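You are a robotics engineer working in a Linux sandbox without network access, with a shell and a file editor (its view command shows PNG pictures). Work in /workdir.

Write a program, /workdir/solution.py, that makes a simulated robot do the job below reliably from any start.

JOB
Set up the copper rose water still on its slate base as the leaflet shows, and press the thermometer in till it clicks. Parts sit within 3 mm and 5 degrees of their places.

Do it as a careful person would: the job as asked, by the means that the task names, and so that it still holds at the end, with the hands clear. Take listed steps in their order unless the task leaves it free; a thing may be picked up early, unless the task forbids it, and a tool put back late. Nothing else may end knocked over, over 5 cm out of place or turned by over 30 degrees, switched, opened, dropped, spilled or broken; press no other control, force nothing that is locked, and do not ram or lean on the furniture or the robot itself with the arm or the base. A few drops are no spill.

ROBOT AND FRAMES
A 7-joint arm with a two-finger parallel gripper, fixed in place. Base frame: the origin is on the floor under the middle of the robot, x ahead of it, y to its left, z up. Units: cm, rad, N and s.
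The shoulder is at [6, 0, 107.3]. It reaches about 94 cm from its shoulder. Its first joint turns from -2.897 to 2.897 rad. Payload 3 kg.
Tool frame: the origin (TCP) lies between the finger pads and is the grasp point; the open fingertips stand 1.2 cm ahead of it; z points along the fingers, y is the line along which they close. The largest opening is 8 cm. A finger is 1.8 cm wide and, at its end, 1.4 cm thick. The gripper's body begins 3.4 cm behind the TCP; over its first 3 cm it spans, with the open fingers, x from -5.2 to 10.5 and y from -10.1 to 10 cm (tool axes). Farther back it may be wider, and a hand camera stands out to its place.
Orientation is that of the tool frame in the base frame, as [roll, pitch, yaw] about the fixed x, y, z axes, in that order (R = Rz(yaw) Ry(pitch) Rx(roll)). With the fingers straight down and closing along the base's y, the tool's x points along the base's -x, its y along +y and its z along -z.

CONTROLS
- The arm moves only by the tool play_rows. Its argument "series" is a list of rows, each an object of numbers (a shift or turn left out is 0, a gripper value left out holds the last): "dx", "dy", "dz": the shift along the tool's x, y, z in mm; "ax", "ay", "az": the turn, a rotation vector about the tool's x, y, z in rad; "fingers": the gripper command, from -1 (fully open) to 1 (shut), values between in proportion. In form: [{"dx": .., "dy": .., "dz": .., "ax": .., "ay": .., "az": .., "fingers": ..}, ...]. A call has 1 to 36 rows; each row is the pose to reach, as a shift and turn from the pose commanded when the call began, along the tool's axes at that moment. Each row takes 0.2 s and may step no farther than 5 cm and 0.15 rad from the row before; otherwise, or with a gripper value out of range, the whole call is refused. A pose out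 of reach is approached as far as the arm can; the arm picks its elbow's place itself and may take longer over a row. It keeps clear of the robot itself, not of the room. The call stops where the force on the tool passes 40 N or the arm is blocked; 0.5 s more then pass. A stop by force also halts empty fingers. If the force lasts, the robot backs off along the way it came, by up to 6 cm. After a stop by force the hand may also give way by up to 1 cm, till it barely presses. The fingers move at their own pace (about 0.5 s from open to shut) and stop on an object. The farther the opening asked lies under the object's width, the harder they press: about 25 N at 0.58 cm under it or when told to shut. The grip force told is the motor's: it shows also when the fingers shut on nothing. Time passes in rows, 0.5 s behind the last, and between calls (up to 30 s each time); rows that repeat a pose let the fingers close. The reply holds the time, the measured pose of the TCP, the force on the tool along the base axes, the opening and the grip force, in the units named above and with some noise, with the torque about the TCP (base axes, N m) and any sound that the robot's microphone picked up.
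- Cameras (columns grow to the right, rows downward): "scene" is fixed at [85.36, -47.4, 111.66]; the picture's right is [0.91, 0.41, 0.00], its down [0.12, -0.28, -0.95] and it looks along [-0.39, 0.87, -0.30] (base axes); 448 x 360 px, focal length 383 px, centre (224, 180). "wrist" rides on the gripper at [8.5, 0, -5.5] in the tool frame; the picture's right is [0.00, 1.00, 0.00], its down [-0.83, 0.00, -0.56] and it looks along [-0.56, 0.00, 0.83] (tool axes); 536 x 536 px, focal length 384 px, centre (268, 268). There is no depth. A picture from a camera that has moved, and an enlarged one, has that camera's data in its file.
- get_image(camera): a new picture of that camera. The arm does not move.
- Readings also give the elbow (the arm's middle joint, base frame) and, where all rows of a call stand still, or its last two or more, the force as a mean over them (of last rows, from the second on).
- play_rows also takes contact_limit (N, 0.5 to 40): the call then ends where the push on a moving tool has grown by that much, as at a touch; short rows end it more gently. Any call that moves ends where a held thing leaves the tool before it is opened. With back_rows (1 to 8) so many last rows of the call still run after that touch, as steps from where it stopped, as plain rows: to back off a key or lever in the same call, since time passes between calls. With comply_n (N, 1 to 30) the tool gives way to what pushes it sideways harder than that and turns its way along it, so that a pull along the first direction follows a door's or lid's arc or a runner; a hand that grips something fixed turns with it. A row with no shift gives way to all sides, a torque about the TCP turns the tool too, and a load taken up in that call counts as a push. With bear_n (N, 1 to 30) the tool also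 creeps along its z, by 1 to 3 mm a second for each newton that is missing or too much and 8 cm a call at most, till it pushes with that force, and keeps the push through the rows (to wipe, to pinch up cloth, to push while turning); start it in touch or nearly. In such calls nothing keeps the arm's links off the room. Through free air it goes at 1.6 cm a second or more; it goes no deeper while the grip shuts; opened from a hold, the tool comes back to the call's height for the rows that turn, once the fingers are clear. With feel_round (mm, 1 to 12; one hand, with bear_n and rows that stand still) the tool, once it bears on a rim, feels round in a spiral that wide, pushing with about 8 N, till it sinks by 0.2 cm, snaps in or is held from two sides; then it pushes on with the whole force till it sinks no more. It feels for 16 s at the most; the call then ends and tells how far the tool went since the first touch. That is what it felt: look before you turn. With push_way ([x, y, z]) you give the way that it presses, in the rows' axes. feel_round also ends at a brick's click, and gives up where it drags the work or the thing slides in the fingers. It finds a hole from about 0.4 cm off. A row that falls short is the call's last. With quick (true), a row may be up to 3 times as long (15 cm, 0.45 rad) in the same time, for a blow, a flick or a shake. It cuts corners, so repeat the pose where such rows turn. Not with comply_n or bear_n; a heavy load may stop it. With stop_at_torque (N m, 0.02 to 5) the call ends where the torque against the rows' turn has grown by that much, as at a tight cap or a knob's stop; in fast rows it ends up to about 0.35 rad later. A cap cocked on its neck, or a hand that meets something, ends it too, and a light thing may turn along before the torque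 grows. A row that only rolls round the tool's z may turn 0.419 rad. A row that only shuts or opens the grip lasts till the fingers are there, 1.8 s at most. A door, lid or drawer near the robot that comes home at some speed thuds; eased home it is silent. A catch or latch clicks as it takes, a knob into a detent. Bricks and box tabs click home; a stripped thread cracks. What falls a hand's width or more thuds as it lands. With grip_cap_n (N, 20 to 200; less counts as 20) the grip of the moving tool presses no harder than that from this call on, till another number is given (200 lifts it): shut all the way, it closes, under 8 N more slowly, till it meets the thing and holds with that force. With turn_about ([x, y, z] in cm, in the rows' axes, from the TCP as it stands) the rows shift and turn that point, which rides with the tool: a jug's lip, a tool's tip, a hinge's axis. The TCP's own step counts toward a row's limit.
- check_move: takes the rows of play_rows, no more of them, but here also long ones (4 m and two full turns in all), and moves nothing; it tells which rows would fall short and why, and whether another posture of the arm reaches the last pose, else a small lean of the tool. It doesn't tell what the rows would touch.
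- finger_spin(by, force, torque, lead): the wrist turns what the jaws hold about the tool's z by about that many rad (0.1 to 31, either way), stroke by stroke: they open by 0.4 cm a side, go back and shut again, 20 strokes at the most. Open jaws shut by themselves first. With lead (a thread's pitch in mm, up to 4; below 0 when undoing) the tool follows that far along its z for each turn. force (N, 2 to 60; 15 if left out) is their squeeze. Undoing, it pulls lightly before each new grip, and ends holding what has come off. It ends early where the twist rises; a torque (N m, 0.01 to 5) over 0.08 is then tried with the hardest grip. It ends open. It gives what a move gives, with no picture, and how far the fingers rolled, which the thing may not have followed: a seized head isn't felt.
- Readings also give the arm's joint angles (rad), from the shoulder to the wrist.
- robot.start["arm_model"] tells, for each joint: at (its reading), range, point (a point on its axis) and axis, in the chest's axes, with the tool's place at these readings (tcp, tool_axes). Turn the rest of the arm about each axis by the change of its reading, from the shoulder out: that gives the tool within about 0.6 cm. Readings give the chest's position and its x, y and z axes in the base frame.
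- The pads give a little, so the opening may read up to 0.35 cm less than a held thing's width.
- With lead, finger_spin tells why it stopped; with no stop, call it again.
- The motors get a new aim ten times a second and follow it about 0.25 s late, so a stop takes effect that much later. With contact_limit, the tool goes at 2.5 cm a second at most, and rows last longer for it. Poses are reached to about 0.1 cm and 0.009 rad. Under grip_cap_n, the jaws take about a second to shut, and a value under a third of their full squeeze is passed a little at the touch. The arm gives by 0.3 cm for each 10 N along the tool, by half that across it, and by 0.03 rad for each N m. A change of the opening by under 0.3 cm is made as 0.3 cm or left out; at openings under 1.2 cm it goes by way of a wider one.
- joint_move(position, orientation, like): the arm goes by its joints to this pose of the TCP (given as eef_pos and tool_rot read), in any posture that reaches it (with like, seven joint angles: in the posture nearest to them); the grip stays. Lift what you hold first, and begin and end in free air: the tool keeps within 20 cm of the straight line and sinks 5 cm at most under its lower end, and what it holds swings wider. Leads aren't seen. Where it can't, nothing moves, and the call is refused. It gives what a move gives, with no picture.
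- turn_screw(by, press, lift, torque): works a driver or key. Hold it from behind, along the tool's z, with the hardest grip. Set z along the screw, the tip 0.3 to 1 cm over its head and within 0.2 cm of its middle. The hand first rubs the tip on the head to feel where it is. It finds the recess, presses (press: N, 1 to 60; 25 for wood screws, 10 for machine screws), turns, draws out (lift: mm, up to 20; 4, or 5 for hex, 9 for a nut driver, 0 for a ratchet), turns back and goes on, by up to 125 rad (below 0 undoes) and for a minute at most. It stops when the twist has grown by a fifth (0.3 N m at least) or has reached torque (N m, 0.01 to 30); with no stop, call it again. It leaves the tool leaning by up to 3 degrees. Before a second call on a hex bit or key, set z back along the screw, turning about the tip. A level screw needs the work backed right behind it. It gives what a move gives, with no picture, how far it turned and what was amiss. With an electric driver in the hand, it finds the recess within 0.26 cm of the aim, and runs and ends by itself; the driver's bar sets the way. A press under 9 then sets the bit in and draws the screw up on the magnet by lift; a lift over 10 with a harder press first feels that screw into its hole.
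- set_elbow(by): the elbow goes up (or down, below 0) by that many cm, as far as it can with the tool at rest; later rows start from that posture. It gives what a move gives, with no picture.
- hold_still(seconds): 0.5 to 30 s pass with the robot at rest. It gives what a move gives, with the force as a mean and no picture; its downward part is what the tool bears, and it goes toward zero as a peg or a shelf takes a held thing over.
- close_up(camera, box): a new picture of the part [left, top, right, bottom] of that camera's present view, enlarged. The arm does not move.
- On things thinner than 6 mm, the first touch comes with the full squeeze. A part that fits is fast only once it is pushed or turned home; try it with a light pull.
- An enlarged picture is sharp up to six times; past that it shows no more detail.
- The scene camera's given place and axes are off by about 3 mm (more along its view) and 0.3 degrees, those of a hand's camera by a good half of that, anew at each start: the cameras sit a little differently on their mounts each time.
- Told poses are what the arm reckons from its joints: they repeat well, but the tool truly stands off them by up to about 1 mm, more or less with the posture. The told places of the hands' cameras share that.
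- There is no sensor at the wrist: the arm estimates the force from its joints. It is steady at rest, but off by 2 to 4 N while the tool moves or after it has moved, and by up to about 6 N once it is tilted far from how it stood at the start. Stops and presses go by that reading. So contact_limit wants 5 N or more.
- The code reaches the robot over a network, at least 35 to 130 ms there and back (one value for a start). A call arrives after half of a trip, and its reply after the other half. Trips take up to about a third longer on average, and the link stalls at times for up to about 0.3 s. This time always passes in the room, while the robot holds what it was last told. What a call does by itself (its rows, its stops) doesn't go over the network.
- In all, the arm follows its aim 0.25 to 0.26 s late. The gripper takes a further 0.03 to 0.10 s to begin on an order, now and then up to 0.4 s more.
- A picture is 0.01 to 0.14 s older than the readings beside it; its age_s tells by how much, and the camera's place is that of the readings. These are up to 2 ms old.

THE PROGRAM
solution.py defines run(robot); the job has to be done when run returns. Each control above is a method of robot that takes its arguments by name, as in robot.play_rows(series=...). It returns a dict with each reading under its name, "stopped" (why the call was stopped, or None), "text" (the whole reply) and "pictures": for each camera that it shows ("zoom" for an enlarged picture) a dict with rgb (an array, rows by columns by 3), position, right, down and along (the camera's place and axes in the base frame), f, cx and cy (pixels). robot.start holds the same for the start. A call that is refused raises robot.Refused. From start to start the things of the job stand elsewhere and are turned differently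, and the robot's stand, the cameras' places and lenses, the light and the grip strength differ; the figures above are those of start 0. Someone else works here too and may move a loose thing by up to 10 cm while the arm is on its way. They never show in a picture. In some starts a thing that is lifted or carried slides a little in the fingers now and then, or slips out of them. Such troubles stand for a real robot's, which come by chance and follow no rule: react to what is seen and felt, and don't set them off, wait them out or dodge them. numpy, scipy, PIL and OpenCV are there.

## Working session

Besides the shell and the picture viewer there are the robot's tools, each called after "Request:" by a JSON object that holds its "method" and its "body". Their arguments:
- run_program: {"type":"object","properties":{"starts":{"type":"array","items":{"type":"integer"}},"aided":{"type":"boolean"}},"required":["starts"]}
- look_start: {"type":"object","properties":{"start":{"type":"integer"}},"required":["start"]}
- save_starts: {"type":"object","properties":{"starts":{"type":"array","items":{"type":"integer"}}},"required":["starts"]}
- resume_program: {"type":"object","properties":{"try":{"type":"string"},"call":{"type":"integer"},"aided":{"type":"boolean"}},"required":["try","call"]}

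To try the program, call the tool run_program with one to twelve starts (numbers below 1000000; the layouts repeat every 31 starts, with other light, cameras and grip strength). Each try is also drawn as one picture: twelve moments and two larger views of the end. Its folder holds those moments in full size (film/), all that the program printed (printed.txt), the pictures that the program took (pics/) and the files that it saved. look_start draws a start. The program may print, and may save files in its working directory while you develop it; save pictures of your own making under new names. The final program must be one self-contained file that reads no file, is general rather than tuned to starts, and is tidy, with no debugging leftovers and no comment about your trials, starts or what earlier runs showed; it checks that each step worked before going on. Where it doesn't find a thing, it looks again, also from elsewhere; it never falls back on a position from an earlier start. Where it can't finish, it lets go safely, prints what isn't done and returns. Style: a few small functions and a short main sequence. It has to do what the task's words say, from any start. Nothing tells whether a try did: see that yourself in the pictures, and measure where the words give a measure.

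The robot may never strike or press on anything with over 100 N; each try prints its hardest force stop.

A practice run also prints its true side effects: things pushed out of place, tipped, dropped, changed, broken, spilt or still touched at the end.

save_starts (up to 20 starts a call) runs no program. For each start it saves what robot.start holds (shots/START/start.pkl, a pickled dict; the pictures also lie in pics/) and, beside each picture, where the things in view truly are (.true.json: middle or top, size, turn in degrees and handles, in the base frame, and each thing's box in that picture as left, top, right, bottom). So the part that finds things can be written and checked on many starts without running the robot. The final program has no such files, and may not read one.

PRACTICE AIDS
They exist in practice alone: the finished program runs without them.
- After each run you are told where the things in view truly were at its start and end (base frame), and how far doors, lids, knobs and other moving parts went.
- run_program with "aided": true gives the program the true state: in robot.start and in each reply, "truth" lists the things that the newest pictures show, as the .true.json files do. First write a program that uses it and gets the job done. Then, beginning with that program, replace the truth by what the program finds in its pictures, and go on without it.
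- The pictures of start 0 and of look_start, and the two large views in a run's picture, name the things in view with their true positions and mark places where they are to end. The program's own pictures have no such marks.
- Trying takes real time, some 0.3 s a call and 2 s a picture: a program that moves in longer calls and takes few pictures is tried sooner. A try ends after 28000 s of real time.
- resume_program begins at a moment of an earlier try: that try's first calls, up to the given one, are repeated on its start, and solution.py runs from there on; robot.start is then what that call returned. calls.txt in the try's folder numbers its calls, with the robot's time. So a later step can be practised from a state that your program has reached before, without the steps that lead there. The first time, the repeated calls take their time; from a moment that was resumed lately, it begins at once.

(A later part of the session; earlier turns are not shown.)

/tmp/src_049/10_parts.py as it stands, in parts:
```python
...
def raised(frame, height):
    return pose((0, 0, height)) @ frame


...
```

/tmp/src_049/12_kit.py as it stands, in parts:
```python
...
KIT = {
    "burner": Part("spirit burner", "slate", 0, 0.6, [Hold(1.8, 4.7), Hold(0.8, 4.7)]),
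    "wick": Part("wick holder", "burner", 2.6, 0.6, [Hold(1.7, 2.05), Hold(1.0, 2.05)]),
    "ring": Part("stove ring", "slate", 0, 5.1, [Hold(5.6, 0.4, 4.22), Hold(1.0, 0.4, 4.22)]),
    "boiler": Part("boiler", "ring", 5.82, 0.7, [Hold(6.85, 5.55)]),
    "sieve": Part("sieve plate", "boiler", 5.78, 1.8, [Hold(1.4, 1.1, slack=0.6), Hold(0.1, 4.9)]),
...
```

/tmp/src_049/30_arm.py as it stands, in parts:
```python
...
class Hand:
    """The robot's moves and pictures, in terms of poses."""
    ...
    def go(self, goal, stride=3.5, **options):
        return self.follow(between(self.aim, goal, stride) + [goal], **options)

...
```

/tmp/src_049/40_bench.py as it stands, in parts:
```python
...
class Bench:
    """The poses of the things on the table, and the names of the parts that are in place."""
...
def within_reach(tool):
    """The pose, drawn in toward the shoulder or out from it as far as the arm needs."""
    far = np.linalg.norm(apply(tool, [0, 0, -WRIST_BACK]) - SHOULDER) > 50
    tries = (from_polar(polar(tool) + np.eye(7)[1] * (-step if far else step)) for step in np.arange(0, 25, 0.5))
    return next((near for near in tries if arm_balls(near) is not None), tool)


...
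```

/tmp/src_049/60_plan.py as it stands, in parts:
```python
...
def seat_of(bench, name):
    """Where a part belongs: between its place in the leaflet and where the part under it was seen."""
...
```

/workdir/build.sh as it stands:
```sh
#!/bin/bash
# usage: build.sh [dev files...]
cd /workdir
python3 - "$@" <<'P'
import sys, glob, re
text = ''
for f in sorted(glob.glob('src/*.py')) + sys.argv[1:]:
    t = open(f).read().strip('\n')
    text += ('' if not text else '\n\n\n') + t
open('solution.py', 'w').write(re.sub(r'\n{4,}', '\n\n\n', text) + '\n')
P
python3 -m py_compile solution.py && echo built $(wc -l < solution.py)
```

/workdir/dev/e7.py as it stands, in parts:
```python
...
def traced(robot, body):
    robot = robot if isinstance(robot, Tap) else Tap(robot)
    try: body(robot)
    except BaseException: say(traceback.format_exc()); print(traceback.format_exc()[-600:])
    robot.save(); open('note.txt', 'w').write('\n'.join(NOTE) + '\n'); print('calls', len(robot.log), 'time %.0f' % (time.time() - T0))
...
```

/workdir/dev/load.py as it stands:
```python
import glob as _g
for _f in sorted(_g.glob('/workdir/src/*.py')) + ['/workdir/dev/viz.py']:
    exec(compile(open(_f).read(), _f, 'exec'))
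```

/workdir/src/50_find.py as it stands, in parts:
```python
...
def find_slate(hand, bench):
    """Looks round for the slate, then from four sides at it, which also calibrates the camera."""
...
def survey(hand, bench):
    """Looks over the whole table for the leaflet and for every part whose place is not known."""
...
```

Request:
{"method": "run_program", "body": {"starts": [242,243,244,245,246,247,248,249,250,251]}}

```text
start 242: the program ran to its end; ended at 734 s after 362 calls; force stops 0; side effects: none; picture: runs/049_start242/film.png
truly, at the start (base frame, cm): spirit burner middle [43.5, 17.1, 75.6], turned -158.0 degrees; wick holder middle [45.3, 8.5, 77.7], turned -90.0 degrees; stove ring middle [52.5, 29.3, 77.3], turned 140.0 degrees; copper boiler middle [70.5, 26.5, 77.8], turned -78.0 degrees; sieve plate middle [40.9, 2.0, 74.9], turned -75.0 degrees; copper column middle [67.8, 40.0, 77.1], turned 68.0 degrees; petal basket middle [88.7, 29.9, 76.8], turned 6.0 degrees; copper helmet middle [51.3, 45.7, 77.1], turned 46.0 degrees; rose water bottle middle [43.8, -33.7, 77.4], turned 9.0 degrees; steel funnel middle [54.1, -15.2, 76.0], turned -149.0 degrees; tripod middle [71.3, -20.7, 80.2], turned -85.0 degrees; cooler pot middle [76.2, -32.3, 77.9], turned -9.0 degrees; cooling coil middle [45.1, -8.8, 79.7], turned 169.0 degrees; cooler lid middle [55.7, -28.1, 75.1], turned 103.0 degrees; swan neck pipe middle [51.3, 4.0, 78.5], turned -90.0 degrees; dial thermometer middle [47.0, -21.1, 75.3], turned 87.0 degrees
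truly, at the end (base frame, cm): stove ring middle [61.9, 11.5, 79.1], turned 125.0 degrees; copper boiler middle [61.8, 11.5, 85.4], turned -92.0 degrees; copper column middle [61.9, 11.4, 91.3], turned 54.0 degrees; copper helmet middle [61.9, 11.4, 96.5], turned 6.0 degrees; rose water bottle middle [61.9, -4.0, 79.2], turned 83.0 degrees; steel funnel middle [61.9, -4.1, 83.1], turned -120.0 degrees; tripod middle [62.3, -4.1, 82.0], turned -90.0 degrees; cooler pot middle [61.9, -4.0, 91.1], turned 37.0 degrees; cooling coil middle [61.9, -4.0, 91.9], turned -176.0 degrees; cooler lid middle [62.0, -4.0, 95.5], turned 131.0 degrees; swan neck pipe middle [61.9, 3.7, 100.2], turned -90.0 degrees; dial thermometer middle [61.9, 3.7, 104.4], turned 162.0 degrees; slate base middle [61.8, 4.0, 75.5], turned -90.0 degrees
helmet: it slipped out of the fingers

start 243: the program ran to its end; ended at 758 s after 385 calls; force stops 0; side effects: none; picture: runs/049_start243/film.png
truly, at the start (base frame, cm): spirit burner middle [50.2, 47.9, 75.6], turned 55.0 degrees; wick holder middle [29.5, 27.4, 77.7], turned -45.0 degrees; stove ring middle [25.6, 48.6, 77.3], turned -57.0 degrees; copper boiler middle [34.1, 60.2, 77.8], turned 171.0 degrees; sieve plate middle [9.4, 47.4, 74.9], turned -141.0 degrees; copper column middle [18.6, 69.2, 77.1], turned 157.0 degrees; petal basket middle [-0.2, 56.5, 76.8], turned 2.0 degrees; copper helmet middle [17.6, 56.5, 77.1], turned -55.0 degrees; rose water bottle middle [48.8, 6.2, 77.4], turned -115.0 degrees; steel funnel middle [25.7, 24.1, 76.0], turned -34.0 degrees; tripod middle [64.1, 25.3, 80.2], turned 125.0 degrees; cooler pot middle [54.3, 15.8, 77.9], turned -38.0 degrees; cooling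 coil middle [41.8, 7.0, 76.4], turned 25.0 degrees; cooler lid middle [74.8, 1.8, 75.1], turned -164.0 degrees; swan neck pipe middle [37.0, 28.5, 78.5], turned -45.0 degrees; dial thermometer middle [58.6, -1.0, 75.3], turned -19.0 degrees
truly, at the end (base frame, cm): stove ring middle [39.1, 41.2, 79.1], turned -73.0 degrees; copper boiler middle [39.1, 41.3, 85.4], turned 155.0 degrees; copper column middle [39.1, 41.3, 91.3], turned 127.0 degrees; copper helmet middle [39.2, 41.3, 96.5], turned -84.0 degrees; rose water bottle middle [50.1, 30.3, 79.2], turned -131.0 degrees; steel funnel middle [50.1, 30.3, 83.1], turned -21.0 degrees; tripod middle [50.2, 29.9, 82.0], turned -165.0 degrees; cooler pot middle [50.1, 30.3, 91.1], turned -23.0 degrees; cooling coil middle [50.2, 30.3, 91.9], turned 161.0 degrees; cooler lid middle [50.2, 30.3, 95.5], turned -135.0 degrees; swan neck pipe middle [44.7, 35.7, 100.2], turned -45.0 degrees; dial thermometer middle [44.7, 35.7, 104.4], turned 41.0 degrees; slate base middle [44.4, 35.9, 75.5], turned -45.0 degrees
spirit burner: it slipped out of the fingers

start 244: the program ran to its end; ended at 741 s after 381 calls; force stops 0; side effects: none; picture: runs/049_start244/film.png
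truly, at the start (base frame, cm): spirit burner middle [19.6, 28.7, 75.6], turned -102.0 degrees; wick holder middle [22.5, 34.5, 77.7], turned -45.0 degrees; stove ring middle [15.4, 57.2, 77.3], turned -43.0 degrees; copper boiler middle [25.4, 64.7, 77.8], turned -45.0 degrees; sieve plate middle [16.5, 44.8, 74.9], turned 144.0 degrees; copper column middle [23.4, 81.9, 77.1], turned -94.0 degrees; petal basket middle [9.1, 49.0, 76.8], turned 180.0 degrees; copper helmet middle [6.9, 63.6, 77.1], turned 143.0 degrees; rose water bottle middle [42.3, 16.1, 77.4], turned 16.0 degrees; steel funnel middle [32.2, 16.5, 76.0], turned -75.0 degrees; tripod middle [68.3, 26.1, 80.2], turned 13.0 degrees; cooler pot middle [53.2, 5.1, 77.9], turned 154.0 degrees; cooling coil middle [28.1, 24.3, 79.7], turned -78.0 degrees; cooler lid middle [60.2, 15.4, 75.1], turned 161.0 degrees; swan neck pipe middle [29.9, 35.6, 78.5], turned -45.0 degrees; dial thermometer middle [53.8, 24.8, 75.3], turned 115.0 degrees
truly, at the end (base frame, cm): stove ring middle [32.0, 48.3, 79.1], turned -59.0 degrees; copper boiler middle [32.1, 48.3, 85.4], turned -59.0 degrees; copper column middle [32.1, 48.3, 91.3], turned 131.0 degrees; copper helmet middle [32.1, 48.4, 96.5], turned 112.0 degrees; rose water bottle middle [43.0, 37.4, 79.2], turned 62.0 degrees; steel funnel middle [43.0, 37.3, 83.1], turned 42.0 degrees; tripod middle [42.6, 37.5, 82.0], turned 75.0 degrees; cooler pot middle [43.0, 37.4, 91.1], turned -147.0 degrees; cooling coil middle [43.0, 37.4, 91.9], turned -81.0 degrees; cooler lid middle [43.0, 37.5, 95.5], turned -164.0 degrees; swan neck pipe middle [37.5, 42.9, 100.2], turned -45.0 degrees; dial thermometer middle [37.5, 42.9, 104.4], turned 86.0 degrees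; slate base middle [37.3, 43.0, 75.5], turned -45.0 degrees
stove ring: it is not where it was
thermometer: the fingers met something

start 245: the program ran to its end; ended at 619 s after 304 calls; force stops 0; side effects: none; picture: runs/049_start245/film.png
truly, at the start (base frame, cm): spirit burner middle [3.6, 61.1, 75.6], turned -142.0 degrees; wick holder middle [29.5, 41.6, 77.7], turned -45.0 degrees; stove ring middle [48.2, 65.6, 77.3], turned 130.0 degrees; copper boiler middle [21.2, 61.7, 77.8], turned 135.0 degrees; sieve plate middle [13.9, 53.1, 74.9], turned -113.0 degrees; copper column middle [40.7, 75.3, 77.1], turned -159.0 degrees; petal basket middle [21.7, 76.4, 76.8], turned -46.0 degrees; copper helmet middle [5.3, 72.4, 77.1], turned 170.0 degrees; rose water bottle middle [58.5, 11.1, 77.4], turned -163.0 degrees; steel funnel middle [22.5, 46.6, 76.0], turned -81.0 degrees; tripod middle [76.2, 33.9, 80.2], turned 142.0 degrees; cooler pot middle [57.9, 25.0, 77.9], turned 30.0 degrees; cooling coil middle [42.6, 23.2, 79.7], turned -129.0 degrees; cooler lid middle [69.2, 45.7, 75.1], turned -128.0 degrees; swan neck pipe middle [37.0, 42.7, 78.5], turned -45.0 degrees; dial thermometer middle [51.4, 18.5, 75.3], turned -134.0 degrees
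truly, at the end (base frame, cm): stove ring middle [39.1, 55.2, 79.1], turned 133.0 degrees; copper boiler middle [39.2, 55.2, 85.4], turned 119.0 degrees; sieve plate middle [39.2, 55.2, 88.3], turned -174.0 degrees; copper column middle [40.3, 84.2, 77.1], turned -161.0 degrees; petal basket middle [21.7, 76.4, 76.8], turned -46.0 degrees; copper helmet middle [5.3, 72.4, 77.1], turned 170.0 degrees; rose water bottle middle [58.5, 11.1, 77.4], turned -163.0 degrees; steel funnel middle [22.5, 46.6, 76.0], turned -81.0 degrees; tripod middle [76.2, 33.9, 80.2], turned 142.0 degrees; cooler pot middle [57.9, 25.0, 77.9], turned 30.0 degrees; cooling coil middle [42.6, 23.2, 79.7], turned -129.0 degrees; cooler lid middle [69.2, 45.7, 75.1], turned -128.0 degrees; swan neck pipe middle [37.0, 42.7, 78.5], turned -45.0 degrees; dial thermometer middle [51.4, 18.5, 75.3], turned -134.0 degrees
column: it is not where it was
column: the fingers met something
column: the fingers met something
column: the fingers met something
column: there is no way to grip it
column: the fingers met something
column: the fingers met something
Stopped: the column could not be fitted. Not fitted: column, petal basket, helmet, bottle, funnel, tripod, cooler pot, cooling coil, cooler lid, swan neck pipe, thermometer

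start 246: the program ran to its end; ended at 643 s after 335 calls; force stops 0; side effects: none; picture: runs/049_start246/film.png
truly, at the start (base frame, cm): spirit burner middle [63.7, 31.0, 75.6], turned 101.0 degrees; wick holder middle [50.3, 3.5, 77.7], turned -90.0 degrees; stove ring middle [60.1, 21.8, 77.3], turned -91.0 degrees; copper boiler middle [76.7, 27.2, 77.8], turned 138.0 degrees; sieve plate middle [49.2, 19.9, 74.9], turned 87.0 degrees; copper column middle [79.0, 43.0, 77.1], turned -80.0 degrees; petal basket middle [47.0, 29.4, 76.8], turned 76.0 degrees; copper helmet middle [48.6, 38.7, 77.1], turned -173.0 degrees; rose water bottle middle [57.7, -40.0, 77.4], turned -33.0 degrees; steel funnel middle [44.7, -1.1, 75.3], turned 33.0 degrees; tripod middle [73.1, -26.0, 80.2], turned -159.0 degrees; cooler pot middle [59.9, -26.6, 77.9], turned 92.0 degrees; cooling coil middle [53.8, -14.2, 79.7], turned -1.0 degrees; cooler lid middle [71.0, -46.5, 75.1], turned 118.0 degrees; swan neck pipe middle [56.3, -1.0, 78.5], turned -90.0 degrees; dial thermometer middle [43.8, -15.2, 75.3], turned -161.0 degrees
truly, at the end (base frame, cm): stove ring middle [66.8, 6.5, 79.1], turned -107.0 degrees; copper boiler middle [66.8, 6.5, 85.4], turned 122.0 degrees; copper column middle [66.9, 6.5, 91.3], turned 129.0 degrees; copper helmet middle [66.9, 6.5, 96.5], turned 157.0 degrees; rose water bottle middle [66.8, -9.0, 79.2], turned 27.0 degrees; steel funnel middle [66.8, -9.0, 83.1], turned -32.0 degrees; tripod middle [67.3, -9.0, 82.0], turned -90.0 degrees; cooler pot middle [66.9, -9.0, 91.1], turned -162.0 degrees; cooling coil middle [66.9, -9.0, 91.9], turned 16.0 degrees; cooler lid middle [66.9, -9.1, 95.5],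 turned 60.0 degrees; swan neck pipe middle [66.9, -1.3, 100.2], turned -90.0 degrees; dial thermometer middle [66.9, -1.3, 104.4], turned -130.0 degrees; slate base middle [66.8, -1.0, 75.5], turned -90.0 degrees

start 247: the program ran to its end; ended at 783 s after 394 calls; force stops 0; side effects: none; picture: runs/049_start247/film.png
truly, at the start (base frame, cm): spirit burner middle [21.0, 40.9, 75.6], turned -49.0 degrees; wick holder middle [33.1, 31.0, 77.7], turned -45.0 degrees; stove ring middle [14.8, 50.4, 77.3], turned 46.0 degrees; copper boiler middle [36.8, 65.0, 77.8], turned -64.0 degrees; sieve plate middle [25.8, 34.0, 74.9], turned 84.0 degrees; copper column middle [37.5, 83.7, 77.1], turned 41.0 degrees; copper helmet middle [27.9, 56.6, 77.1], turned 63.0 degrees; rose water bottle middle [61.6, 16.8, 77.4], turned 128.0 degrees; steel funnel middle [66.2, 44.5, 76.0], turned 129.0 degrees; tripod middle [71.7, 34.2, 80.2], turned 45.0 degrees; cooler pot middle [67.1, 23.3, 77.9], turned -49.0 degrees; cooling coil middle [73.6, 8.7, 79.7], turned 43.0 degrees; cooler lid middle [81.3, 20.6, 75.1], turned 62.0 degrees; swan neck pipe middle [40.5, 32.0, 78.5], turned -45.0 degrees; dial thermometer middle [52.1, 10.7, 75.3], turned -29.0 degrees
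truly, at the end (base frame, cm): stove ring middle [42.6, 44.7, 79.1], turned 16.0 degrees; copper boiler middle [42.7, 44.6, 85.4], turned -79.0 degrees; copper column middle [42.7, 44.5, 91.3], turned -124.0 degrees; copper helmet middle [42.7, 44.5, 96.5], turned 47.0 degrees; rose water bottle middle [53.7, 33.8, 79.2], turned -171.0 degrees; steel funnel middle [53.6, 33.7, 83.1], turned 160.0 degrees; tripod middle [53.2, 33.9, 82.0], turned 75.0 degrees; cooler pot middle [53.7, 33.8, 91.1], turned -64.0 degrees; cooling coil middle [53.7, 33.7, 91.9], turned 74.0 degrees; cooler lid middle [53.7, 33.7, 95.5], turned 80.0 degrees; swan neck pipe middle [48.2, 39.1, 100.2], turned -44.0 degrees; dial thermometer middle [48.2, 39.1, 104.4], turned 2.0 degrees; slate base middle [47.9, 39.5, 75.5], turned -45.0 degrees

start 248: the program ran to its end; ended at 634 s after 336 calls; force stops 0; side effects: none; picture: runs/049_start248/film.png
truly, at the start (base frame, cm): spirit burner middle [29.3, 47.2, 75.6], turned -3.0 degrees; wick holder middle [36.6, 34.5, 77.7], turned -45.0 degrees; stove ring middle [27.1, 62.8, 77.3], turned 157.0 degrees; copper boiler middle [36.5, 71.8, 77.8], turned 40.0 degrees; sieve plate middle [21.4, 53.2, 74.9], turned 13.0 degrees; copper column middle [16.6, 72.2, 77.1], turned 5.0 degrees; petal basket middle [10.4, 60.3, 76.8], turned 139.0 degrees; copper helmet middle [55.4, 57.2, 77.1], turned -148.0 degrees; rose water bottle middle [69.4, 16.5, 77.4], turned 107.0 degrees; steel funnel middle [28.1, 35.1, 76.0], turned -158.0 degrees; tripod middle [81.5, 28.9, 80.2], turned 138.0 degrees; cooler pot middle [64.9, 3.0, 77.9], turned -139.0 degrees; cooling coil middle [45.5, 25.7, 80.3], turned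 -45.0 degrees; cooler lid middle [75.0, 8.8, 75.1], turned 143.0 degrees; swan neck pipe middle [44.1, 35.6, 78.5], turned -45.0 degrees; dial thermometer middle [75.0, 21.6, 75.3], turned 150.0 degrees
truly, at the end (base frame, cm): stove ring middle [46.2, 48.2, 79.1], turned 141.0 degrees; copper boiler middle [46.2, 48.3, 85.4], turned 26.0 degrees; copper column middle [46.3, 48.3, 91.3], turned -24.0 degrees; copper helmet middle [46.3, 48.3, 96.5], turned 77.0 degrees; rose water bottle middle [57.1, 37.4, 79.2], turned 165.0 degrees; steel funnel middle [57.2, 37.4, 83.1], turned -143.0 degrees; tripod middle [57.3, 36.9, 82.0], turned -165.0 degrees; cooler pot middle [57.2, 37.4, 91.1], turned -80.0 degrees; cooling coil middle [57.2, 37.4, 91.9], turned -45.0 degrees; cooler lid middle [57.3, 37.4, 95.5], turned 170.0 degrees; swan neck pipe middle [51.8, 42.9, 100.2], turned -45.0 degrees; dial thermometer middle [51.8, 42.9, 104.4], turned -180.0 degrees; slate base middle [51.5, 43.0, 75.5], turned -45.0 degrees

start 249: the program ran to its end; ended at 659 s after 345 calls; force stops 0; side effects: none; picture: runs/049_start249/film.png
truly, at the start (base frame, cm): spirit burner middle [16.0, 59.1, 75.6], turned 71.0 degrees; wick holder middle [26.0, 31.0, 77.7], turned -45.0 degrees; stove ring middle [22.1, 50.8, 77.3], turned -46.0 degrees; copper boiler middle [26.4, 66.0, 77.8], turned 62.0 degrees; sieve plate middle [17.6, 40.1, 74.9], turned 92.0 degrees; copper column middle [46.7, 54.2, 77.1], turned 177.0 degrees; petal basket middle [10.3, 71.7, 76.8], turned 35.0 degrees; copper helmet middle [5.4, 54.2, 77.1], turned -41.0 degrees; rose water bottle middle [37.8, 17.2, 77.4], turned 167.0 degrees; steel funnel middle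 [21.1, 27.9, 76.0], turned 141.0 degrees; tripod middle [65.8, 30.6, 80.2], turned 167.0 degrees; cooler pot middle [55.1, 21.3, 77.9], turned -42.0 degrees; cooling coil middle [46.2, 8.9, 79.7], turned 118.0 degrees; cooler lid middle [78.0, 18.3, 75.1], turned -175.0 degrees; swan neck pipe middle [33.4, 32.0, 78.5], turned -45.0 degrees; dial thermometer middle [56.8, 10.2, 75.3], turned -99.0 degrees
truly, at the end (base frame, cm): stove ring middle [35.6, 44.8, 79.1], turned -63.0 degrees; copper boiler middle [35.6, 44.9, 85.4], turned 47.0 degrees; copper column middle [35.6, 44.8, 91.3], turned 162.0 degrees; copper helmet middle [35.6, 44.8, 96.5], turned -71.0 degrees; rose water bottle middle [46.6, 33.9, 79.2], turned -149.0 degrees; steel funnel middle [46.5, 33.9, 83.1], turned 157.0 degrees; tripod middle [46.7, 33.5, 82.0], turned -165.0 degrees; cooler pot middle [46.6, 33.9, 91.1], turned -44.0 degrees; cooling coil middle [46.6, 33.9, 91.9], turned 149.0 degrees; cooler lid middle [46.6, 33.9, 95.5], turned -143.0 degrees; swan neck pipe middle [41.1, 39.4, 100.2], turned -45.0 degrees; dial thermometer middle [41.1, 39.4, 104.4], turned -55.0 degrees; slate base middle [40.9, 39.5, 75.5], turned -45.0 degrees
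bottle: the fingers did not close on it

start 250: the program ran to its end; ended at 640 s after 330 calls; force stops 0; side effects: none; picture: runs/049_start250/film.png
truly, at the start (base frame, cm): spirit burner middle [39.6, -16.7, 75.6], turned 59.0 degrees; wick holder middle [27.4, -29.6, 77.7], turned -135.0 degrees; stove ring middle [47.3, -23.2, 77.3], turned -130.0 degrees; copper boiler middle [56.2, -46.2, 77.8], turned 65.0 degrees; sieve plate middle [33.2, -22.3, 74.9], turned 146.0 degrees; copper column middle [57.7, -20.0, 77.1], turned 51.0 degrees; petal basket middle [50.5, -6.0, 76.8], turned -47.0 degrees; copper helmet middle [60.5, -10.6, 77.1], turned 139.0 degrees; rose water bottle middle [16.3, -47.6, 77.4], turned -172.0 degrees; steel funnel middle [19.2, -29.2, 76.0], turned -17.0 degrees; tripod middle [13.7, -59.6, 80.2], turned 11.0 degrees; cooler pot middle [-4.6, -62.1, 77.9], turned -18.0 degrees; cooling coil middle [40.4, -60.5, 79.7], turned 48.0 degrees; cooler lid middle [34.4, -68.1, 75.1], turned -62.0 degrees; swan neck pipe middle [28.5, -37.0, 78.5], turned -135.0 degrees; dial thermometer middle [2.9, -50.1, 75.3], turned 168.0 degrees
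truly, at the end (base frame, cm): stove ring middle [41.3, -39.1, 79.1], turned -146.0 degrees; copper boiler middle [41.2, -39.1, 85.4], turned 65.0 degrees; copper column middle [41.2, -39.1, 91.3], turned 6.0 degrees; copper helmet middle [41.2, -39.2, 96.5], turned 110.0 degrees; rose water bottle middle [30.3, -50.1, 79.2], turned -97.0 degrees; steel funnel middle [30.3, -50.0, 83.1], turned -47.0 degrees; tripod middle [29.9, -50.2, 82.0], turned 105.0 degrees; cooler pot middle [30.3, -50.2, 91.1], turned 57.0 degrees; cooling coil middle [30.4, -50.2, 91.9], turned 2.0 degrees; cooler lid middle [30.3, -50.2, 95.5], turned -63.0 degrees; swan neck pipe middle [35.8, -44.8, 100.2], turned -135.0 degrees; dial thermometer middle [35.8, -44.8, 104.4], turned -146.0 degrees; slate base middle [35.9, -44.4, 75.5], turned -135.0 degrees

start 251: the program ran to its end; ended at 748 s after 375 calls; force stops 0; side effects: none; picture: runs/049_start251/film.png
truly, at the start (base frame, cm): spirit burner middle [29.2, 49.0, 75.6], turned -174.0 degrees; wick holder middle [36.6, 41.6, 77.7], turned -45.0 degrees; stove ring middle [30.2, 64.3, 77.3], turned -73.0 degrees; copper boiler middle [47.0, 77.2, 77.8], turned -52.0 degrees; sieve plate middle [38.5, 31.8, 74.9], turned -135.0 degrees; copper column middle [34.7, 84.5, 77.1], turned 57.0 degrees; petal basket middle [10.7, 66.1, 76.8], turned 76.0 degrees; copper helmet middle [16.3, 75.4, 77.1], turned -19.0 degrees; rose water bottle middle [65.9, 13.2, 77.4], turned -126.0 degrees; steel funnel middle [50.4, 19.7, 76.0], turned -160.0 degrees; tripod middle [76.1, 43.5, 80.2], turned -140.0 degrees; cooler pot middle [60.5, 24.4, 77.9], turned 96.0 degrees; cooling coil middle [45.2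, 28.4, 79.7], turned -143.0 degrees; cooler lid middle [79.4, 20.6, 75.1], turned 46.0 degrees; swan neck pipe middle [44.1, 42.6, 78.5], turned -45.0 degrees; dial thermometer middle [72.5, 15.6, 75.3], turned 154.0 degrees
truly, at the end (base frame, cm): stove ring middle [46.2, 55.4, 79.1], turned -88.0 degrees; copper boiler middle [46.2, 55.5, 85.4], turned 169.0 degrees; copper column middle [46.2, 55.4, 91.3], turned -78.0 degrees; copper helmet middle [46.1, 55.4, 96.5], turned -45.0 degrees; rose water bottle middle [57.2, 44.5, 79.2], turned -63.0 degrees; steel funnel middle [57.2, 44.4, 83.1], turned -71.0 degrees; tripod middle [57.3, 44.0, 82.0], turned -165.0 degrees; cooler pot middle [57.1, 44.5, 91.1], turned 142.0 degrees; cooling coil middle [57.1, 44.5, 91.9], turned -130.0 degrees; cooler lid middle [57.1, 44.5, 95.5], turned 81.0 degrees; swan neck pipe middle [51.6, 49.9, 100.2], turned -45.0 degrees; dial thermometer middle [51.6, 49.9, 104.4], turned -177.0 degrees; slate base middle [51.5, 50.1, 75.5], turned -45.0 degrees
boiler: it slipped out of the fingers
bottle: the fingers did not close on it
```

```bash
cd /workdir && ls runs/049_start245 && cat runs/049_start245/printed.txt && sed -n '125,310p' runs/049_start245/calls.txt | cut -c1-260
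```

```text
calls.txt
film
film.png
pics
printed.txt
solution.py
column: it is not where it was
column: the fingers met something
column: the fingers met something
column: the fingers met something
column: there is no way to grip it
column: the fingers met something
column: the fingers met something
Stopped: the column could not be fitted. Not fitted: column, petal basket, helmet, bottle, funnel, tripod, cooler pot, cooling coil, cooler lid, swan neck pipe, thermometer
125 256.3 s play_rows
126 259.1 s play_rows
127 259.2 s get_image
128 262.9 s play_rows
129 263.0 s get_image
130 267.7 s play_rows
131 267.8 s get_image
132 270.4 s play_rows
133 270.5 s get_image
134 272.0 s play_rows
135 272.1 s get_image
136 274.5 s play_rows
137 275.7 s set_elbow
138 275.8 s get_image
139 283.7 s play_rows
140 283.8 s get_image
141 289.1 s play_rows
142 289.2 s get_image
143 295.4 s play_rows
144 297.6 s play_rows
145 297.7 s close_up
146 299.2 s play_rows
147 300.3 s play_rows
148 301.3 s play_rows
149 303.5 s play_rows
150 309.2 s play_rows
151 312.8 s play_rows
152 312.9 s get_image
153 316.6 s play_rows
154 316.7 s get_image
155 321.2 s play_rows
156 321.3 s get_image
157 324.0 s play_rows
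158 324.1 s get_image
159 325.5 s play_rows
160 325.6 s get_image
161 328.1 s play_rows
162 328.4 s get_image
163 336.1 s play_rows
164 336.2 s get_image
165 341.5 s play_rows
166 341.6 s get_image
167 348.2 s play_rows
168 350.4 s play_rows
169 350.5 s close_up
170 351.9 s play_rows
171 353.2 s play_rows
172 354.0 s play_rows
173 356.2 s play_rows
174 361.6 s play_rows
175 365.1 s play_rows
176 365.1 s get_image
177 368.8 s play_rows
178 368.9 s get_image
179 373.5 s play_rows
180 373.6 s get_image
181 376.3 s play_rows
182 376.4 s get_image
183 377.8 s play_rows
184 377.9 s get_image
185 380.4 s play_rows
186 380.5 s get_image
187 388.2 s play_rows
188 388.3 s get_image
189 390.0 s play_rows
190 390.1 s get_image
191 391.8 s play_rows
192 391.9 s get_image
193 400.7 s play_rows
194 400.8 s close_up
195 402.3 s play_rows
196 404.3 s play_rows
197 405.3 s play_rows
198 407.3 s play_rows
199 408.6 s play_rows
200 408.7 s close_up
201 411.2 s play_rows
202 411.2 s close_up
203 413.5 s play_rows
204 414.6 s play_rows
205 417.9 s play_rows
206 419.2 s play_rows
207 421.2 s play_rows
208 421.3 s close_up
209 423.8 s play_rows
210 423.9 s get_image
211 430.3 s play_rows
212 432.5 s play_rows
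213 432.6 s close_up
214 434.1 s play_rows
215 435.7 s play_rows
216 436.5 s play_rows
217 438.7 s play_rows
218 444.2 s play_rows
219 447.6 s play_rows
220 447.7 s get_image
221 451.4 s play_rows
222 451.5 s get_image
223 456.1 s play_rows
224 456.4 s get_image
225 459.0 s play_rows
226 459.1 s get_image
227 460.6 s play_rows
228 460.6 s get_image
229 463.2 s play_rows
230 464.3 s set_elbow
231 464.4 s get_image
232 471.9 s play_rows
233 472.0 s get_image
234 477.3 s play_rows
235 477.4 s get_image
236 481.5 s play_rows
237 483.7 s play_rows
238 486.1 s play_rows
239 486.2 s get_image
240 489.9 s play_rows
241 490.0 s get_image
242 494.6 s play_rows
243 494.7 s get_image
244 497.3 s play_rows
245 497.4 s get_image
246 498.9 s play_rows
247 499.0 s get_image
248 501.5 s play_rows
249 501.6 s get_image
250 509.2 s play_rows
251 509.3 s get_image
252 514.5 s play_rows
253 514.6 s get_image
254 520.6 s play_rows
255 522.8 s play_rows
256 522.9 s close_up
257 524.3 s play_rows
258 525.7 s play_rows
259 526.8 s play_rows
260 528.8 s play_rows
261 534.1 s play_rows
262 537.5 s play_rows
263 537.6 s get_image
264 541.3 s play_rows
265 541.4 s get_image
266 545.9 s play_rows
267 546.0 s get_image
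268 548.7 s play_rows
269 548.8 s get_image
270 550.2 s play_rows
271 550.3 s get_image
272 552.8 s play_rows
273 553.9 s set_elbow
274 554.1 s get_image
275 561.6 s play_rows
276 561.6 s get_image
277 566.9 s play_rows
278 567.0 s get_image
279 573.0 s play_rows
280 575.2 s play_rows
281 575.3 s close_up
282 576.8 s play_rows
283 578.2 s play_rows
284 579.2 s play_rows
285 581.5 s play_rows
286 586.8 s play_rows
287 590.2 s play_rows
288 590.4 s get_image
289 594.0 s play_rows
290 594.1 s get_image
291 598.6 s play_rows
292 598.7 s get_image
293 601.3 s play_rows
294 601.4 s get_image
295 602.9 s play_rows
296 603.0 s get_image
297 605.5 s play_rows
298 606.6 s set_elbow
299 606.7 s get_image
300 614.2 s play_rows
301 614.3 s get_image
302 615.1 s play_rows
303 617.3 s play_rows
304 618.8 s play_rows
```

View /workdir/runs/049_start245/film.png

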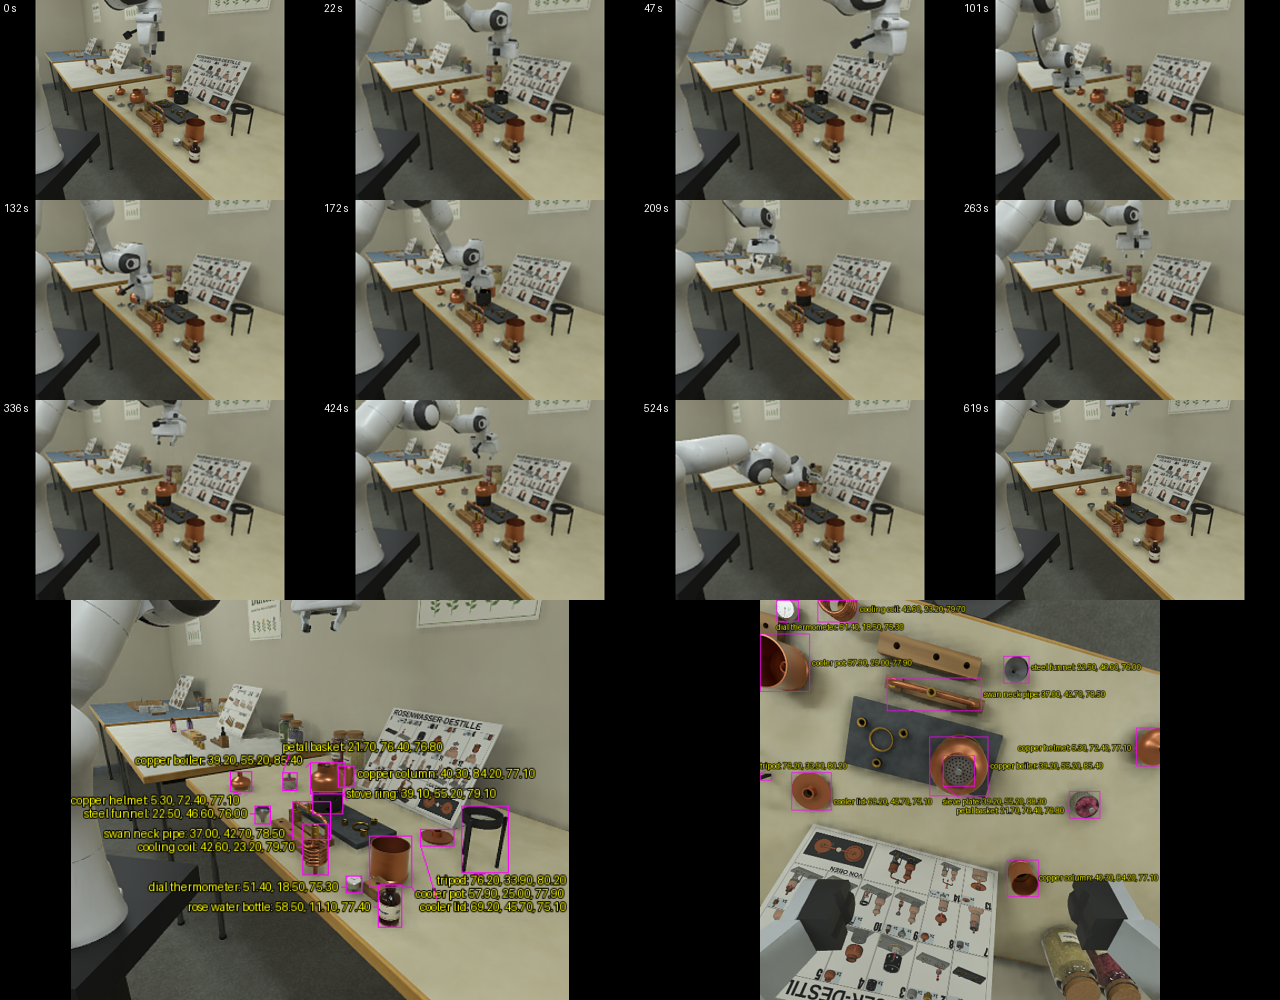

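```bash
cd /workdir && cat dev/log.py; cat dev/e7.py; cat dev/x8.py; cat dev/un.py; cat dev/pl.py; python3 dev/pl.py 049_start245 100 220 | head -60
```

```text
import pickle, time, json
np.set_printoptions(precision=2, suppress=True, linewidth=200)
LONG = dict(zip(['burner','wick','ring','boiler','sieve','column','basket','helmet','bottle','funnel','tripod','pot','coil','lid','pipe','thermometer'],
 ['spirit burner','wick holder','stove ring','copper boiler','sieve plate','copper column','petal basket','copper helmet','rose water bottle','steel funnel','tripod','cooler pot','cooling coil','cooler lid','swan neck pipe','dial thermometer']))
def true_pose(x):
    c = np.array([*x['centre'][:2], x['foot_top_z'][0]]); a = np.radians(x['yaw'])
    F = pose(c, (0, 0, a))
    if x['name'] == 'tripod': F = F @ pose((0, -0.47, 0))
    return F
class Tap:
    """dev only: records every call"""
    def __init__(s, robot):
        s._r = robot; s.start = robot.start; s.Refused = robot.Refused; s.log = []; s.tag = ''; s.last = robot.start; s.truth = robot.start.get('truth')
    def __getattr__(s, name):
        f = getattr(s._r, name)
        def call(**kw):
            r = f(**kw)
            if 'eef_pos' in r: s.last = r
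            if r.get('truth'): s.truth = r['truth']
            e = dict(n=len(s.log) + 1, name=name, tag=s.tag, kw={k: v for k, v in kw.items() if k != 'series'}, rows=len(kw.get('series', [])), truth=r.get('truth') if r['pictures'] else None,
                     state={k: v for k, v in s.last.items() if k not in ('pictures', 'truth', 'text', 'arm_model')}, text=r['text'])
            for p in r['pictures'].values(): e['pic'] = {k: v for k, v in p.items() if k != 'rgb'}
            s.log.append(e)
            return r
        return call
    def save(s): pickle.dump(s.log, open('log.pkl', 'wb'))
import traceback, sys
T0 = time.time(); NOTE = []; G = globals()
def say(*a): NOTE.append(' '.join(map(str, a)))
def wrap(f):
    old = G[f.__name__[2:]]; G[f.__name__[2:]] = lambda *a, **k: f(old, *a, **k)
def tr(hand, name):
    x = [x for x in hand.robot.truth or [] if x['name'] == LONG[name]]
    return x[0] if x else None
def centre(name, F):
    P = SKINS[name]; return apply(F, (P.min(0) + P.max(0)) / 2 * [0, 0, 1] + 0)
def err(hand, name, F):
    x = tr(hand, name)
    if x and name == 'tripod' and x['tilt'] < 5: x = dict(x, centre=true_pose(x)[:3, 3] + [0, 0, 6.15])
    return 'lean %.1f' % np.degrees(lean_of(F)) if x is None else 'e%s t%s/%.1f' % ((centre(name, F) - x['centre']).round(2), x['tilt'], np.degrees(lean_of(F)))
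HAND = []
@wrap
def w_see(f, hand, bench, name, frame, spread):
    hand.robot.tag = 'see ' + name; F, s = f(hand, bench, name, frame, spread); hand.robot.log[-1].update(guess=frame, fit=F, poses=dict(bench.poses), done=list(bench.done), mount=hand.mount); hand.robot.tag = ''
    say(' see#%d %.2f d%s' % (len(hand.robot.log), s, (F - frame)[:3, 3].round(2)), err(hand, name, F)); return F, s
@wrap
def w_check_grip(f, hand):
    hand.robot.tag = 'grip ' + hand.held; g = hand.grip.part
    try: f(hand)
    finally:
        hand.robot.log[-1].update(guess=hand.tool @ g, fit=hand.tool @ hand.grip.part, hold=tuple(hand.grip.hold), mount=hand.mount); hand.robot.tag = ''
        d = hand.grip.part @ inv(g)
        say(' grip#%d w%.2f d%s%s' % (len(hand.robot.log), hand.opening, d[:3, 3].round(2), turn_of(d).round(2)), err(hand, hand.held, hand.tool @ hand.grip.part))
@wrap
def w_lower(f, hand, seat, depth):
    f(hand, seat, depth); say(' lower#%d h%.2f' % (len(hand.robot.log), above(hand, seat)), 'touch' if hand.reply['stopped'] else '')
@wrap
def w_choose_grip(f, bench, name, seats, holds, *ig):
    t = time.time(); g = f(bench, name, seats, holds, *ig)
    say(' plan lean %.0f->%.0f' % (np.degrees(lean_of(bench.poses[name])), np.degrees(lean_of(seats[0]))), 'none' if g is None else 'tilt %.0f hold %.1f pick %.1f seat %.1f' % (180 - np.degrees(lean_of(g.part)), g.hold.height,
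        awkwardness(name, bench.poses[name], g, bench.gauge(name)), best_seat(name, seats, g, bench.gauge(name))[0]), '%.0fs' % (time.time() - t)); return g
@wrap
def w_fit_part(f, hand, bench, name):
    HAND[:] = [hand]; say(name, '#%d' % len(hand.robot.log), 't%.0f/%.0f' % (hand.reply['clock'], time.time() - T0)); hand.robot.log[-1].update(poses=dict(bench.poses), done=list(bench.done), mount=hand.mount); f(hand, bench, name)
@wrap
def w_set_aside(f, hand, bench, name, grip, seats):
    say(' ASIDE', name); f(hand, bench, name, grip, seats)
@wrap
def w_shift_leaflet(f, hand, bench, name):
    a = bench.poses['leaflet']; f(hand, bench, name); d = inv(a) @ bench.poses['leaflet']; say(' LEAFLET#%d' % len(hand.robot.log), d[:3, 3], turn_of(d))
@wrap
def w_free_hand(f, hand, bench):
    say(' TROUBLE#%d' % len(hand.robot.log), sys.exc_info()[1]); f(hand, bench)
@wrap
def w_survey(f, hand, bench):
    HAND[:] = [hand]; m = bench.missing()
    if m: say(' SURVEY#%d' % len(hand.robot.log), m if len(m) < 16 else '')
    f(hand, bench)
@wrap
def w_find_tumbled(f, pictures, bench, name, spot):
    t = time.time(); F, s = f(pictures, bench, name, spot); hand = HAND[0]
    hand.robot.log[-1].setdefault('hunts', []).append(dict(name=name, spot=spot, fit=F, score=s, poses=dict(bench.poses), mount=hand.mount))
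    say(' HUNT#%d' % len(hand.robot.log), name, spot.round(1), '%.2f' % s, '' if F is None else err(hand, name, F), '%.0fs' % (time.time() - t)); return F, s
@wrap
def w_review(f, hand, bench):
    d = list(bench.done); f(hand, bench)
    if d != bench.done: say(' UNDONE', set(d) - set(bench.done))
@wrap
def w_press_in(f, hand, bench):
    n = len(hand.robot.log); seat = pose(seat_of(bench, hand.held)[:3, 3], (0, 0, yaw_of(hand.tool @ hand.grip.part))); goal = seat @ inv(hand.grip.part)
    try: f(hand, bench)
    finally: say(' press', *['%s%s F%.0f%s;' % ({k[0]: v for k, v in e['kw'].items() if k in ('bear_n', 'feel_round')} or '', (e['state']['eef_pos'] - goal[:3, 3]).round(2), e['state']['ft_force'][2], ' SNAP' * ('heard' in e['text'])) for e in hand.robot.log[n + 2:]])
def traced(robot, body):
    robot = robot if isinstance(robot, Tap) else Tap(robot)
    try: body(robot)
    except BaseException: say(traceback.format_exc()); print(traceback.format_exc()[-600:])
    robot.save(); open('note.txt', 'w').write('\n'.join(NOTE) + '\n'); print('calls', len(robot.log), 'time %.0f' % (time.time() - T0))
_run = run
def run(robot): traced(robot, _run)
def body(robot):
    hand, bench = Hand(robot), Bench(); HAND[:] = [hand]
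    find_slate(hand, bench); survey(hand, bench); res = []; rng = np.random.default_rng(1)
    def until(n):
        step = fit_part
        for _ in range(8):
            try: step(hand, bench, n); step = fit_part
            except Trouble as t: res.append('T(%s)' % t); step = recover
            if n in bench.done: return res.append(n + ' ok;') or True
    until('burner'); until('wick'); n = 'ring'
    bench.poses[n] = pose((2.2, 6.6, 0)) @ bench.poses[n]; until(n)
    for k in range(2):
        bench.done.remove(n)
        try:
            spot = clear_spot(bench, n); allseats = turned(resting(n, pose(turn=(0, np.pi / 2, 0)), spot), HEADINGS, spot)
            for i in rng.permutation(HEADINGS):
                if grip := choose_grip(bench, n, [allseats[i]], KIT[n].holds[:1]): break
            set_aside(hand, bench, n, grip, [allseats[i]]); res.append('| laid %.0f:' % np.degrees(lean_of(bench.poses[n])))
        except Trouble as t: res.append('| T(%s)' % t); recover(hand, bench, n)
        if not until(n): break
    print(*res)
def run(robot): traced(robot, body)
"""offline helpers for unaided runs (pictures + json only)"""
exec(open('/workdir/dev/load.py').read())
def pics_of(run):
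    fs = sorted((int(f.split('/')[-1].split('_')[0]), f) for f in glob.glob('/workdir/runs/%s/pics/*.png' % run))
    calls = [l.split() for l in open('/workdir/runs/%s/calls.txt' % run)]
    cs = [int(c[0]) for c in calls if c[3] in ('get_image', 'close_up')]
    fs = [f for n, f in fs if n > 0]
    return dict(zip(cs, fs[len(fs) - len(cs):]))
def upic(f, mount=np.eye(4), opening=8.0):
    d = json.load(open(f[:-4] + '.json')); d['rgb'] = cv2.imread(f)[:, :, ::-1].copy()
    return mkpic(d, opening, mount)
def ubench(run, xy, yaw=-45, upto='pipe'):
    P = pics_of(run); cs = sorted(P)
    guess = pose((*xy, SLATE_TOP), (0, 0, np.radians(yaw))) @ pose((0.25, 0, 0))
    b = Bench(); b.poses['slate'], mount = calibrate([upic(P[c]) for c in cs[2:6]], SLATE, guess)
    b.poses['leaflet'] = b.poses['slate'] @ pose((0, 24, -1.8))
    find_leaflet([upic(P[c], mount) for c in cs[6:14]], b, b.poses['leaflet'])
    for n in KIT:
        if n == upto: break
        b.poses[n] = seat_of(b, n); b.done.append(n)
    return P, b, mount
"""pl.py run a b: calls a..b with the picture numbers and camera places"""
exec(open('/workdir/dev/un.py').read())
import sys
P = pics_of(sys.argv[1]); a, b = map(int, sys.argv[2:4]); prev = 0
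for l in open('/workdir/runs/%s/calls.txt' % sys.argv[1]):
    c = l.split(); n = int(c[0]); t = float(c[1])
    if a <= n <= b:
        if n in P:
            d = json.load(open(P[n][:-4] + '.json')); print(n, c[3], P[n].split('/')[-1], np.round(d['position'], 1), np.round(d['along'], 2))
        else: print(n, c[3], '%.1f' % t, '(%.1f)' % (t - prev))
    prev = t
100 play_rows 208.8 (2.9)
101 get_image 124_wrist.png [ 13.7  52.3 108.9] [ 0.02  0.15 -0.99]
102 play_rows 216.4 (7.5)
103 close_up 126_zoom.png [14.7 44.7 87.1] [-0.06  0.56 -0.83]
104 play_rows 217.9 (1.4)
105 play_rows 219.8 (1.9)
106 play_rows 221.0 (1.2)
107 play_rows 223.0 (2.0)
108 play_rows 224.5 (1.5)
109 close_up 133_zoom.png [14.8 44.7 89.2] [-0.07  0.56 -0.83]
110 play_rows 228.3 (3.7)
111 close_up 135_zoom.png [32.2 50.3 98.9] [ 0.44  0.34 -0.83]
112 play_rows 230.7 (2.3)
113 play_rows 231.9 (1.2)
114 play_rows 234.9 (3.0)
115 play_rows 235.7 (0.8)
116 play_rows 237.7 (2.0)
117 close_up 142_zoom.png [ 32.4  50.1 100.5] [ 0.44  0.35 -0.83]
118 play_rows 240.1 (2.3)
119 get_image 144_wrist.png [ 34.  61. 107.] [ 0.23  0.51 -0.83]
120 play_rows 246.2 (6.0)
121 play_rows 247.8 (1.6)
122 close_up 148_zoom.png [45.3 81.  92. ] [-0.26 -0.31 -0.91]
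123 play_rows 249.0 (1.1)
124 play_rows 251.2 (2.2)
125 play_rows 256.3 (5.1)
126 play_rows 259.1 (2.8)
127 get_image 153_wrist.png [ 24.7  67.8 108. ] [ 0.51  0.24 -0.83]
128 play_rows 262.9 (3.7)
129 get_image 156_wrist.png [ 45.2  58.3 108. ] [-0.15  0.54 -0.83]
130 play_rows 267.7 (4.7)
131 get_image 158_wrist.png [23.2 74.3 96. ] [ 0.67  0.39 -0.63]
132 play_rows 270.4 (2.6)
133 get_image 160_wrist.png [34.6 65.2 96. ] [ 0.22  0.75 -0.62]
134 play_rows 272.0 (1.5)
135 get_image 162_wrist.png [34.6 65.2 96. ] [ 0.22  0.75 -0.62]
136 play_rows 274.5 (2.4)
137 set_elbow 275.7 (1.2)
138 get_image 165_wrist.png [48.9 63.4 92.8] [-0.33  0.8  -0.5 ]
139 play_rows 283.7 (7.9)
140 get_image 168_wrist.png [ 36.4  51.  118. ] [ 0.15  0.25 -0.96]
141 play_rows 289.1 (5.3)
142 get_image 170_wrist.png [ 32.7  65.6 104.4] [ 0.26  0.63 -0.74]
143 play_rows 295.4 (6.2)
144 play_rows 297.6 (2.2)
145 close_up 173_zoom.png [40.3 84.4 95.2] [ 0.1   0.25 -0.96]
146 play_rows 299.2 (1.5)
147 play_rows 300.3 (1.1)
148 play_rows 301.3 (1.0)
149 play_rows 303.5 (2.2)
150 play_rows 309.2 (5.7)
151 play_rows 312.8 (3.6)
152 get_image 181_wrist.png [ 16.6  71.8 101.3] [ 0.69  0.36 -0.63]
153 play_rows 316.6 (3.7)
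154 get_image 184_wrist.png [ 48.6  58.7 101.2] [-0.24  0.74 -0.62]
155 play_rows 321.2 (4.5)
156 get_image 186_wrist.png [23.2 74.4 96. ] [ 0.68  0.39 -0.63]
157 play_rows 324.0 (2.7)
158 get_image 188_wrist.png [34.7 65.2 96.1] [ 0.22  0.75 -0.63]
159 play_rows 325.5 (1.4)
```

```bash
cd /workdir && cat > dev/x9.py <<'P'
def body(robot):
    hand, bench = Hand(robot), Bench(); HAND[:] = [hand]
    hand.go(within_reach(raised(hand.tool, 10)))
    find_slate(hand, bench)
    for n in list(KIT)[:5]: bench.poses[n] = seat_of(bench, n); bench.done.append(n)
    survey(hand, bench)
    step = fit_part
    for _ in range(5):
        try: step(hand, bench, 'column'); step = fit_part
        except Trouble as t:
            print('T', t, len(robot.log)); step = recover
            for e in robot.log[-4:]: print(e['n'], e['name'], e['text'][:600].replace('\n', ' | '))
        if 'column' in bench.done: break
def run(robot): traced(robot, body)
P
./build.sh dev/log.py dev/x9.py
```

```text
built 1415
```

Request:
{"method": "resume_program", "body": {"try": "049_start245", "call": 140, "aided": true}}

```text
start 245: the program crashed; ended at 284 s after 0 calls; force stops 0; side effects: none; picture: runs/050_start245/film.png
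truly, at the start (base frame, cm): spirit burner middle [3.6, 61.1, 75.6], turned -142.0 degrees; wick holder middle [29.5, 41.6, 77.7], turned -45.0 degrees; stove ring middle [48.2, 65.6, 77.3], turned 130.0 degrees; copper boiler middle [21.2, 61.7, 77.8], turned 135.0 degrees; sieve plate middle [13.9, 53.1, 74.9], turned -113.0 degrees; copper column middle [40.7, 75.3, 77.1], turned -159.0 degrees; petal basket middle [21.7, 76.4, 76.8], turned -46.0 degrees; copper helmet middle [5.3, 72.4, 77.1], turned 170.0 degrees; rose water bottle middle [58.5, 11.1, 77.4], turned -163.0 degrees; steel funnel middle [22.5, 46.6, 76.0], turned -81.0 degrees; tripod middle [76.2, 33.9, 80.2], turned 142.0 degrees; cooler pot middle [57.9, 25.0, 77.9], turned 30.0 degrees; cooling coil middle [42.6, 23.2, 79.7], turned -129.0 degrees; cooler lid middle [69.2, 45.7, 75.1], turned -128.0 degrees; swan neck pipe middle [37.0, 42.7, 78.5], turned -45.0 degrees; dial thermometer middle [51.4, 18.5, 75.3], turned -134.0 degrees
truly, at the end (base frame, cm): stove ring middle [39.0, 55.4, 79.1], turned 133.0 degrees; copper boiler middle [39.0, 55.4, 85.4], turned 119.0 degrees; sieve plate middle [39.1, 55.5, 88.3], turned -171.0 degrees; copper column middle [40.3, 84.2, 77.1], turned -161.0 degrees; petal basket middle [21.7, 76.4, 76.8], turned -46.0 degrees; copper helmet middle [5.3, 72.4, 77.1], turned 170.0 degrees; rose water bottle middle [58.5, 11.1, 77.4], turned -163.0 degrees; steel funnel middle [22.5, 46.6, 76.0], turned -81.0 degrees; tripod middle [76.2, 33.9, 80.2], turned 142.0 degrees; cooler pot middle [57.9, 25.0, 77.9], turned 30.0 degrees; cooling coil middle [42.6, 23.2, 79.7], turned -129.0 degrees; cooler lid middle [69.2, 45.7, 75.1], turned -128.0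 degrees; swan neck pipe middle [37.0, 42.7, 78.5], turned -45.0 degrees; dial thermometer middle [51.4, 18.5, 75.3], turned -134.0 degrees; slate base middle [44.4, 50.1, 75.5], turned -45.0 degrees; leaflet middle [66.1, 73.4, 87.3], turned -47.0 degrees
Traceback (most recent call last):
  File "solution.py", line 1415, in run
    def run(robot): traced(robot, body)
                    ^^^^^^
NameError: name 'traced' is not defined. Did you mean: 'travel'?
```

```bash
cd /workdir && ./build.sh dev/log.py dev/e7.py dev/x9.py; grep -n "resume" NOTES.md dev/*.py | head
```

```text
built 1490
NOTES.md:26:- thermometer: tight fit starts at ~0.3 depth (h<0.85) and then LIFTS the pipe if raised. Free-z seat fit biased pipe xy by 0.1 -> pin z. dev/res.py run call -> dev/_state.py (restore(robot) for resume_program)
```

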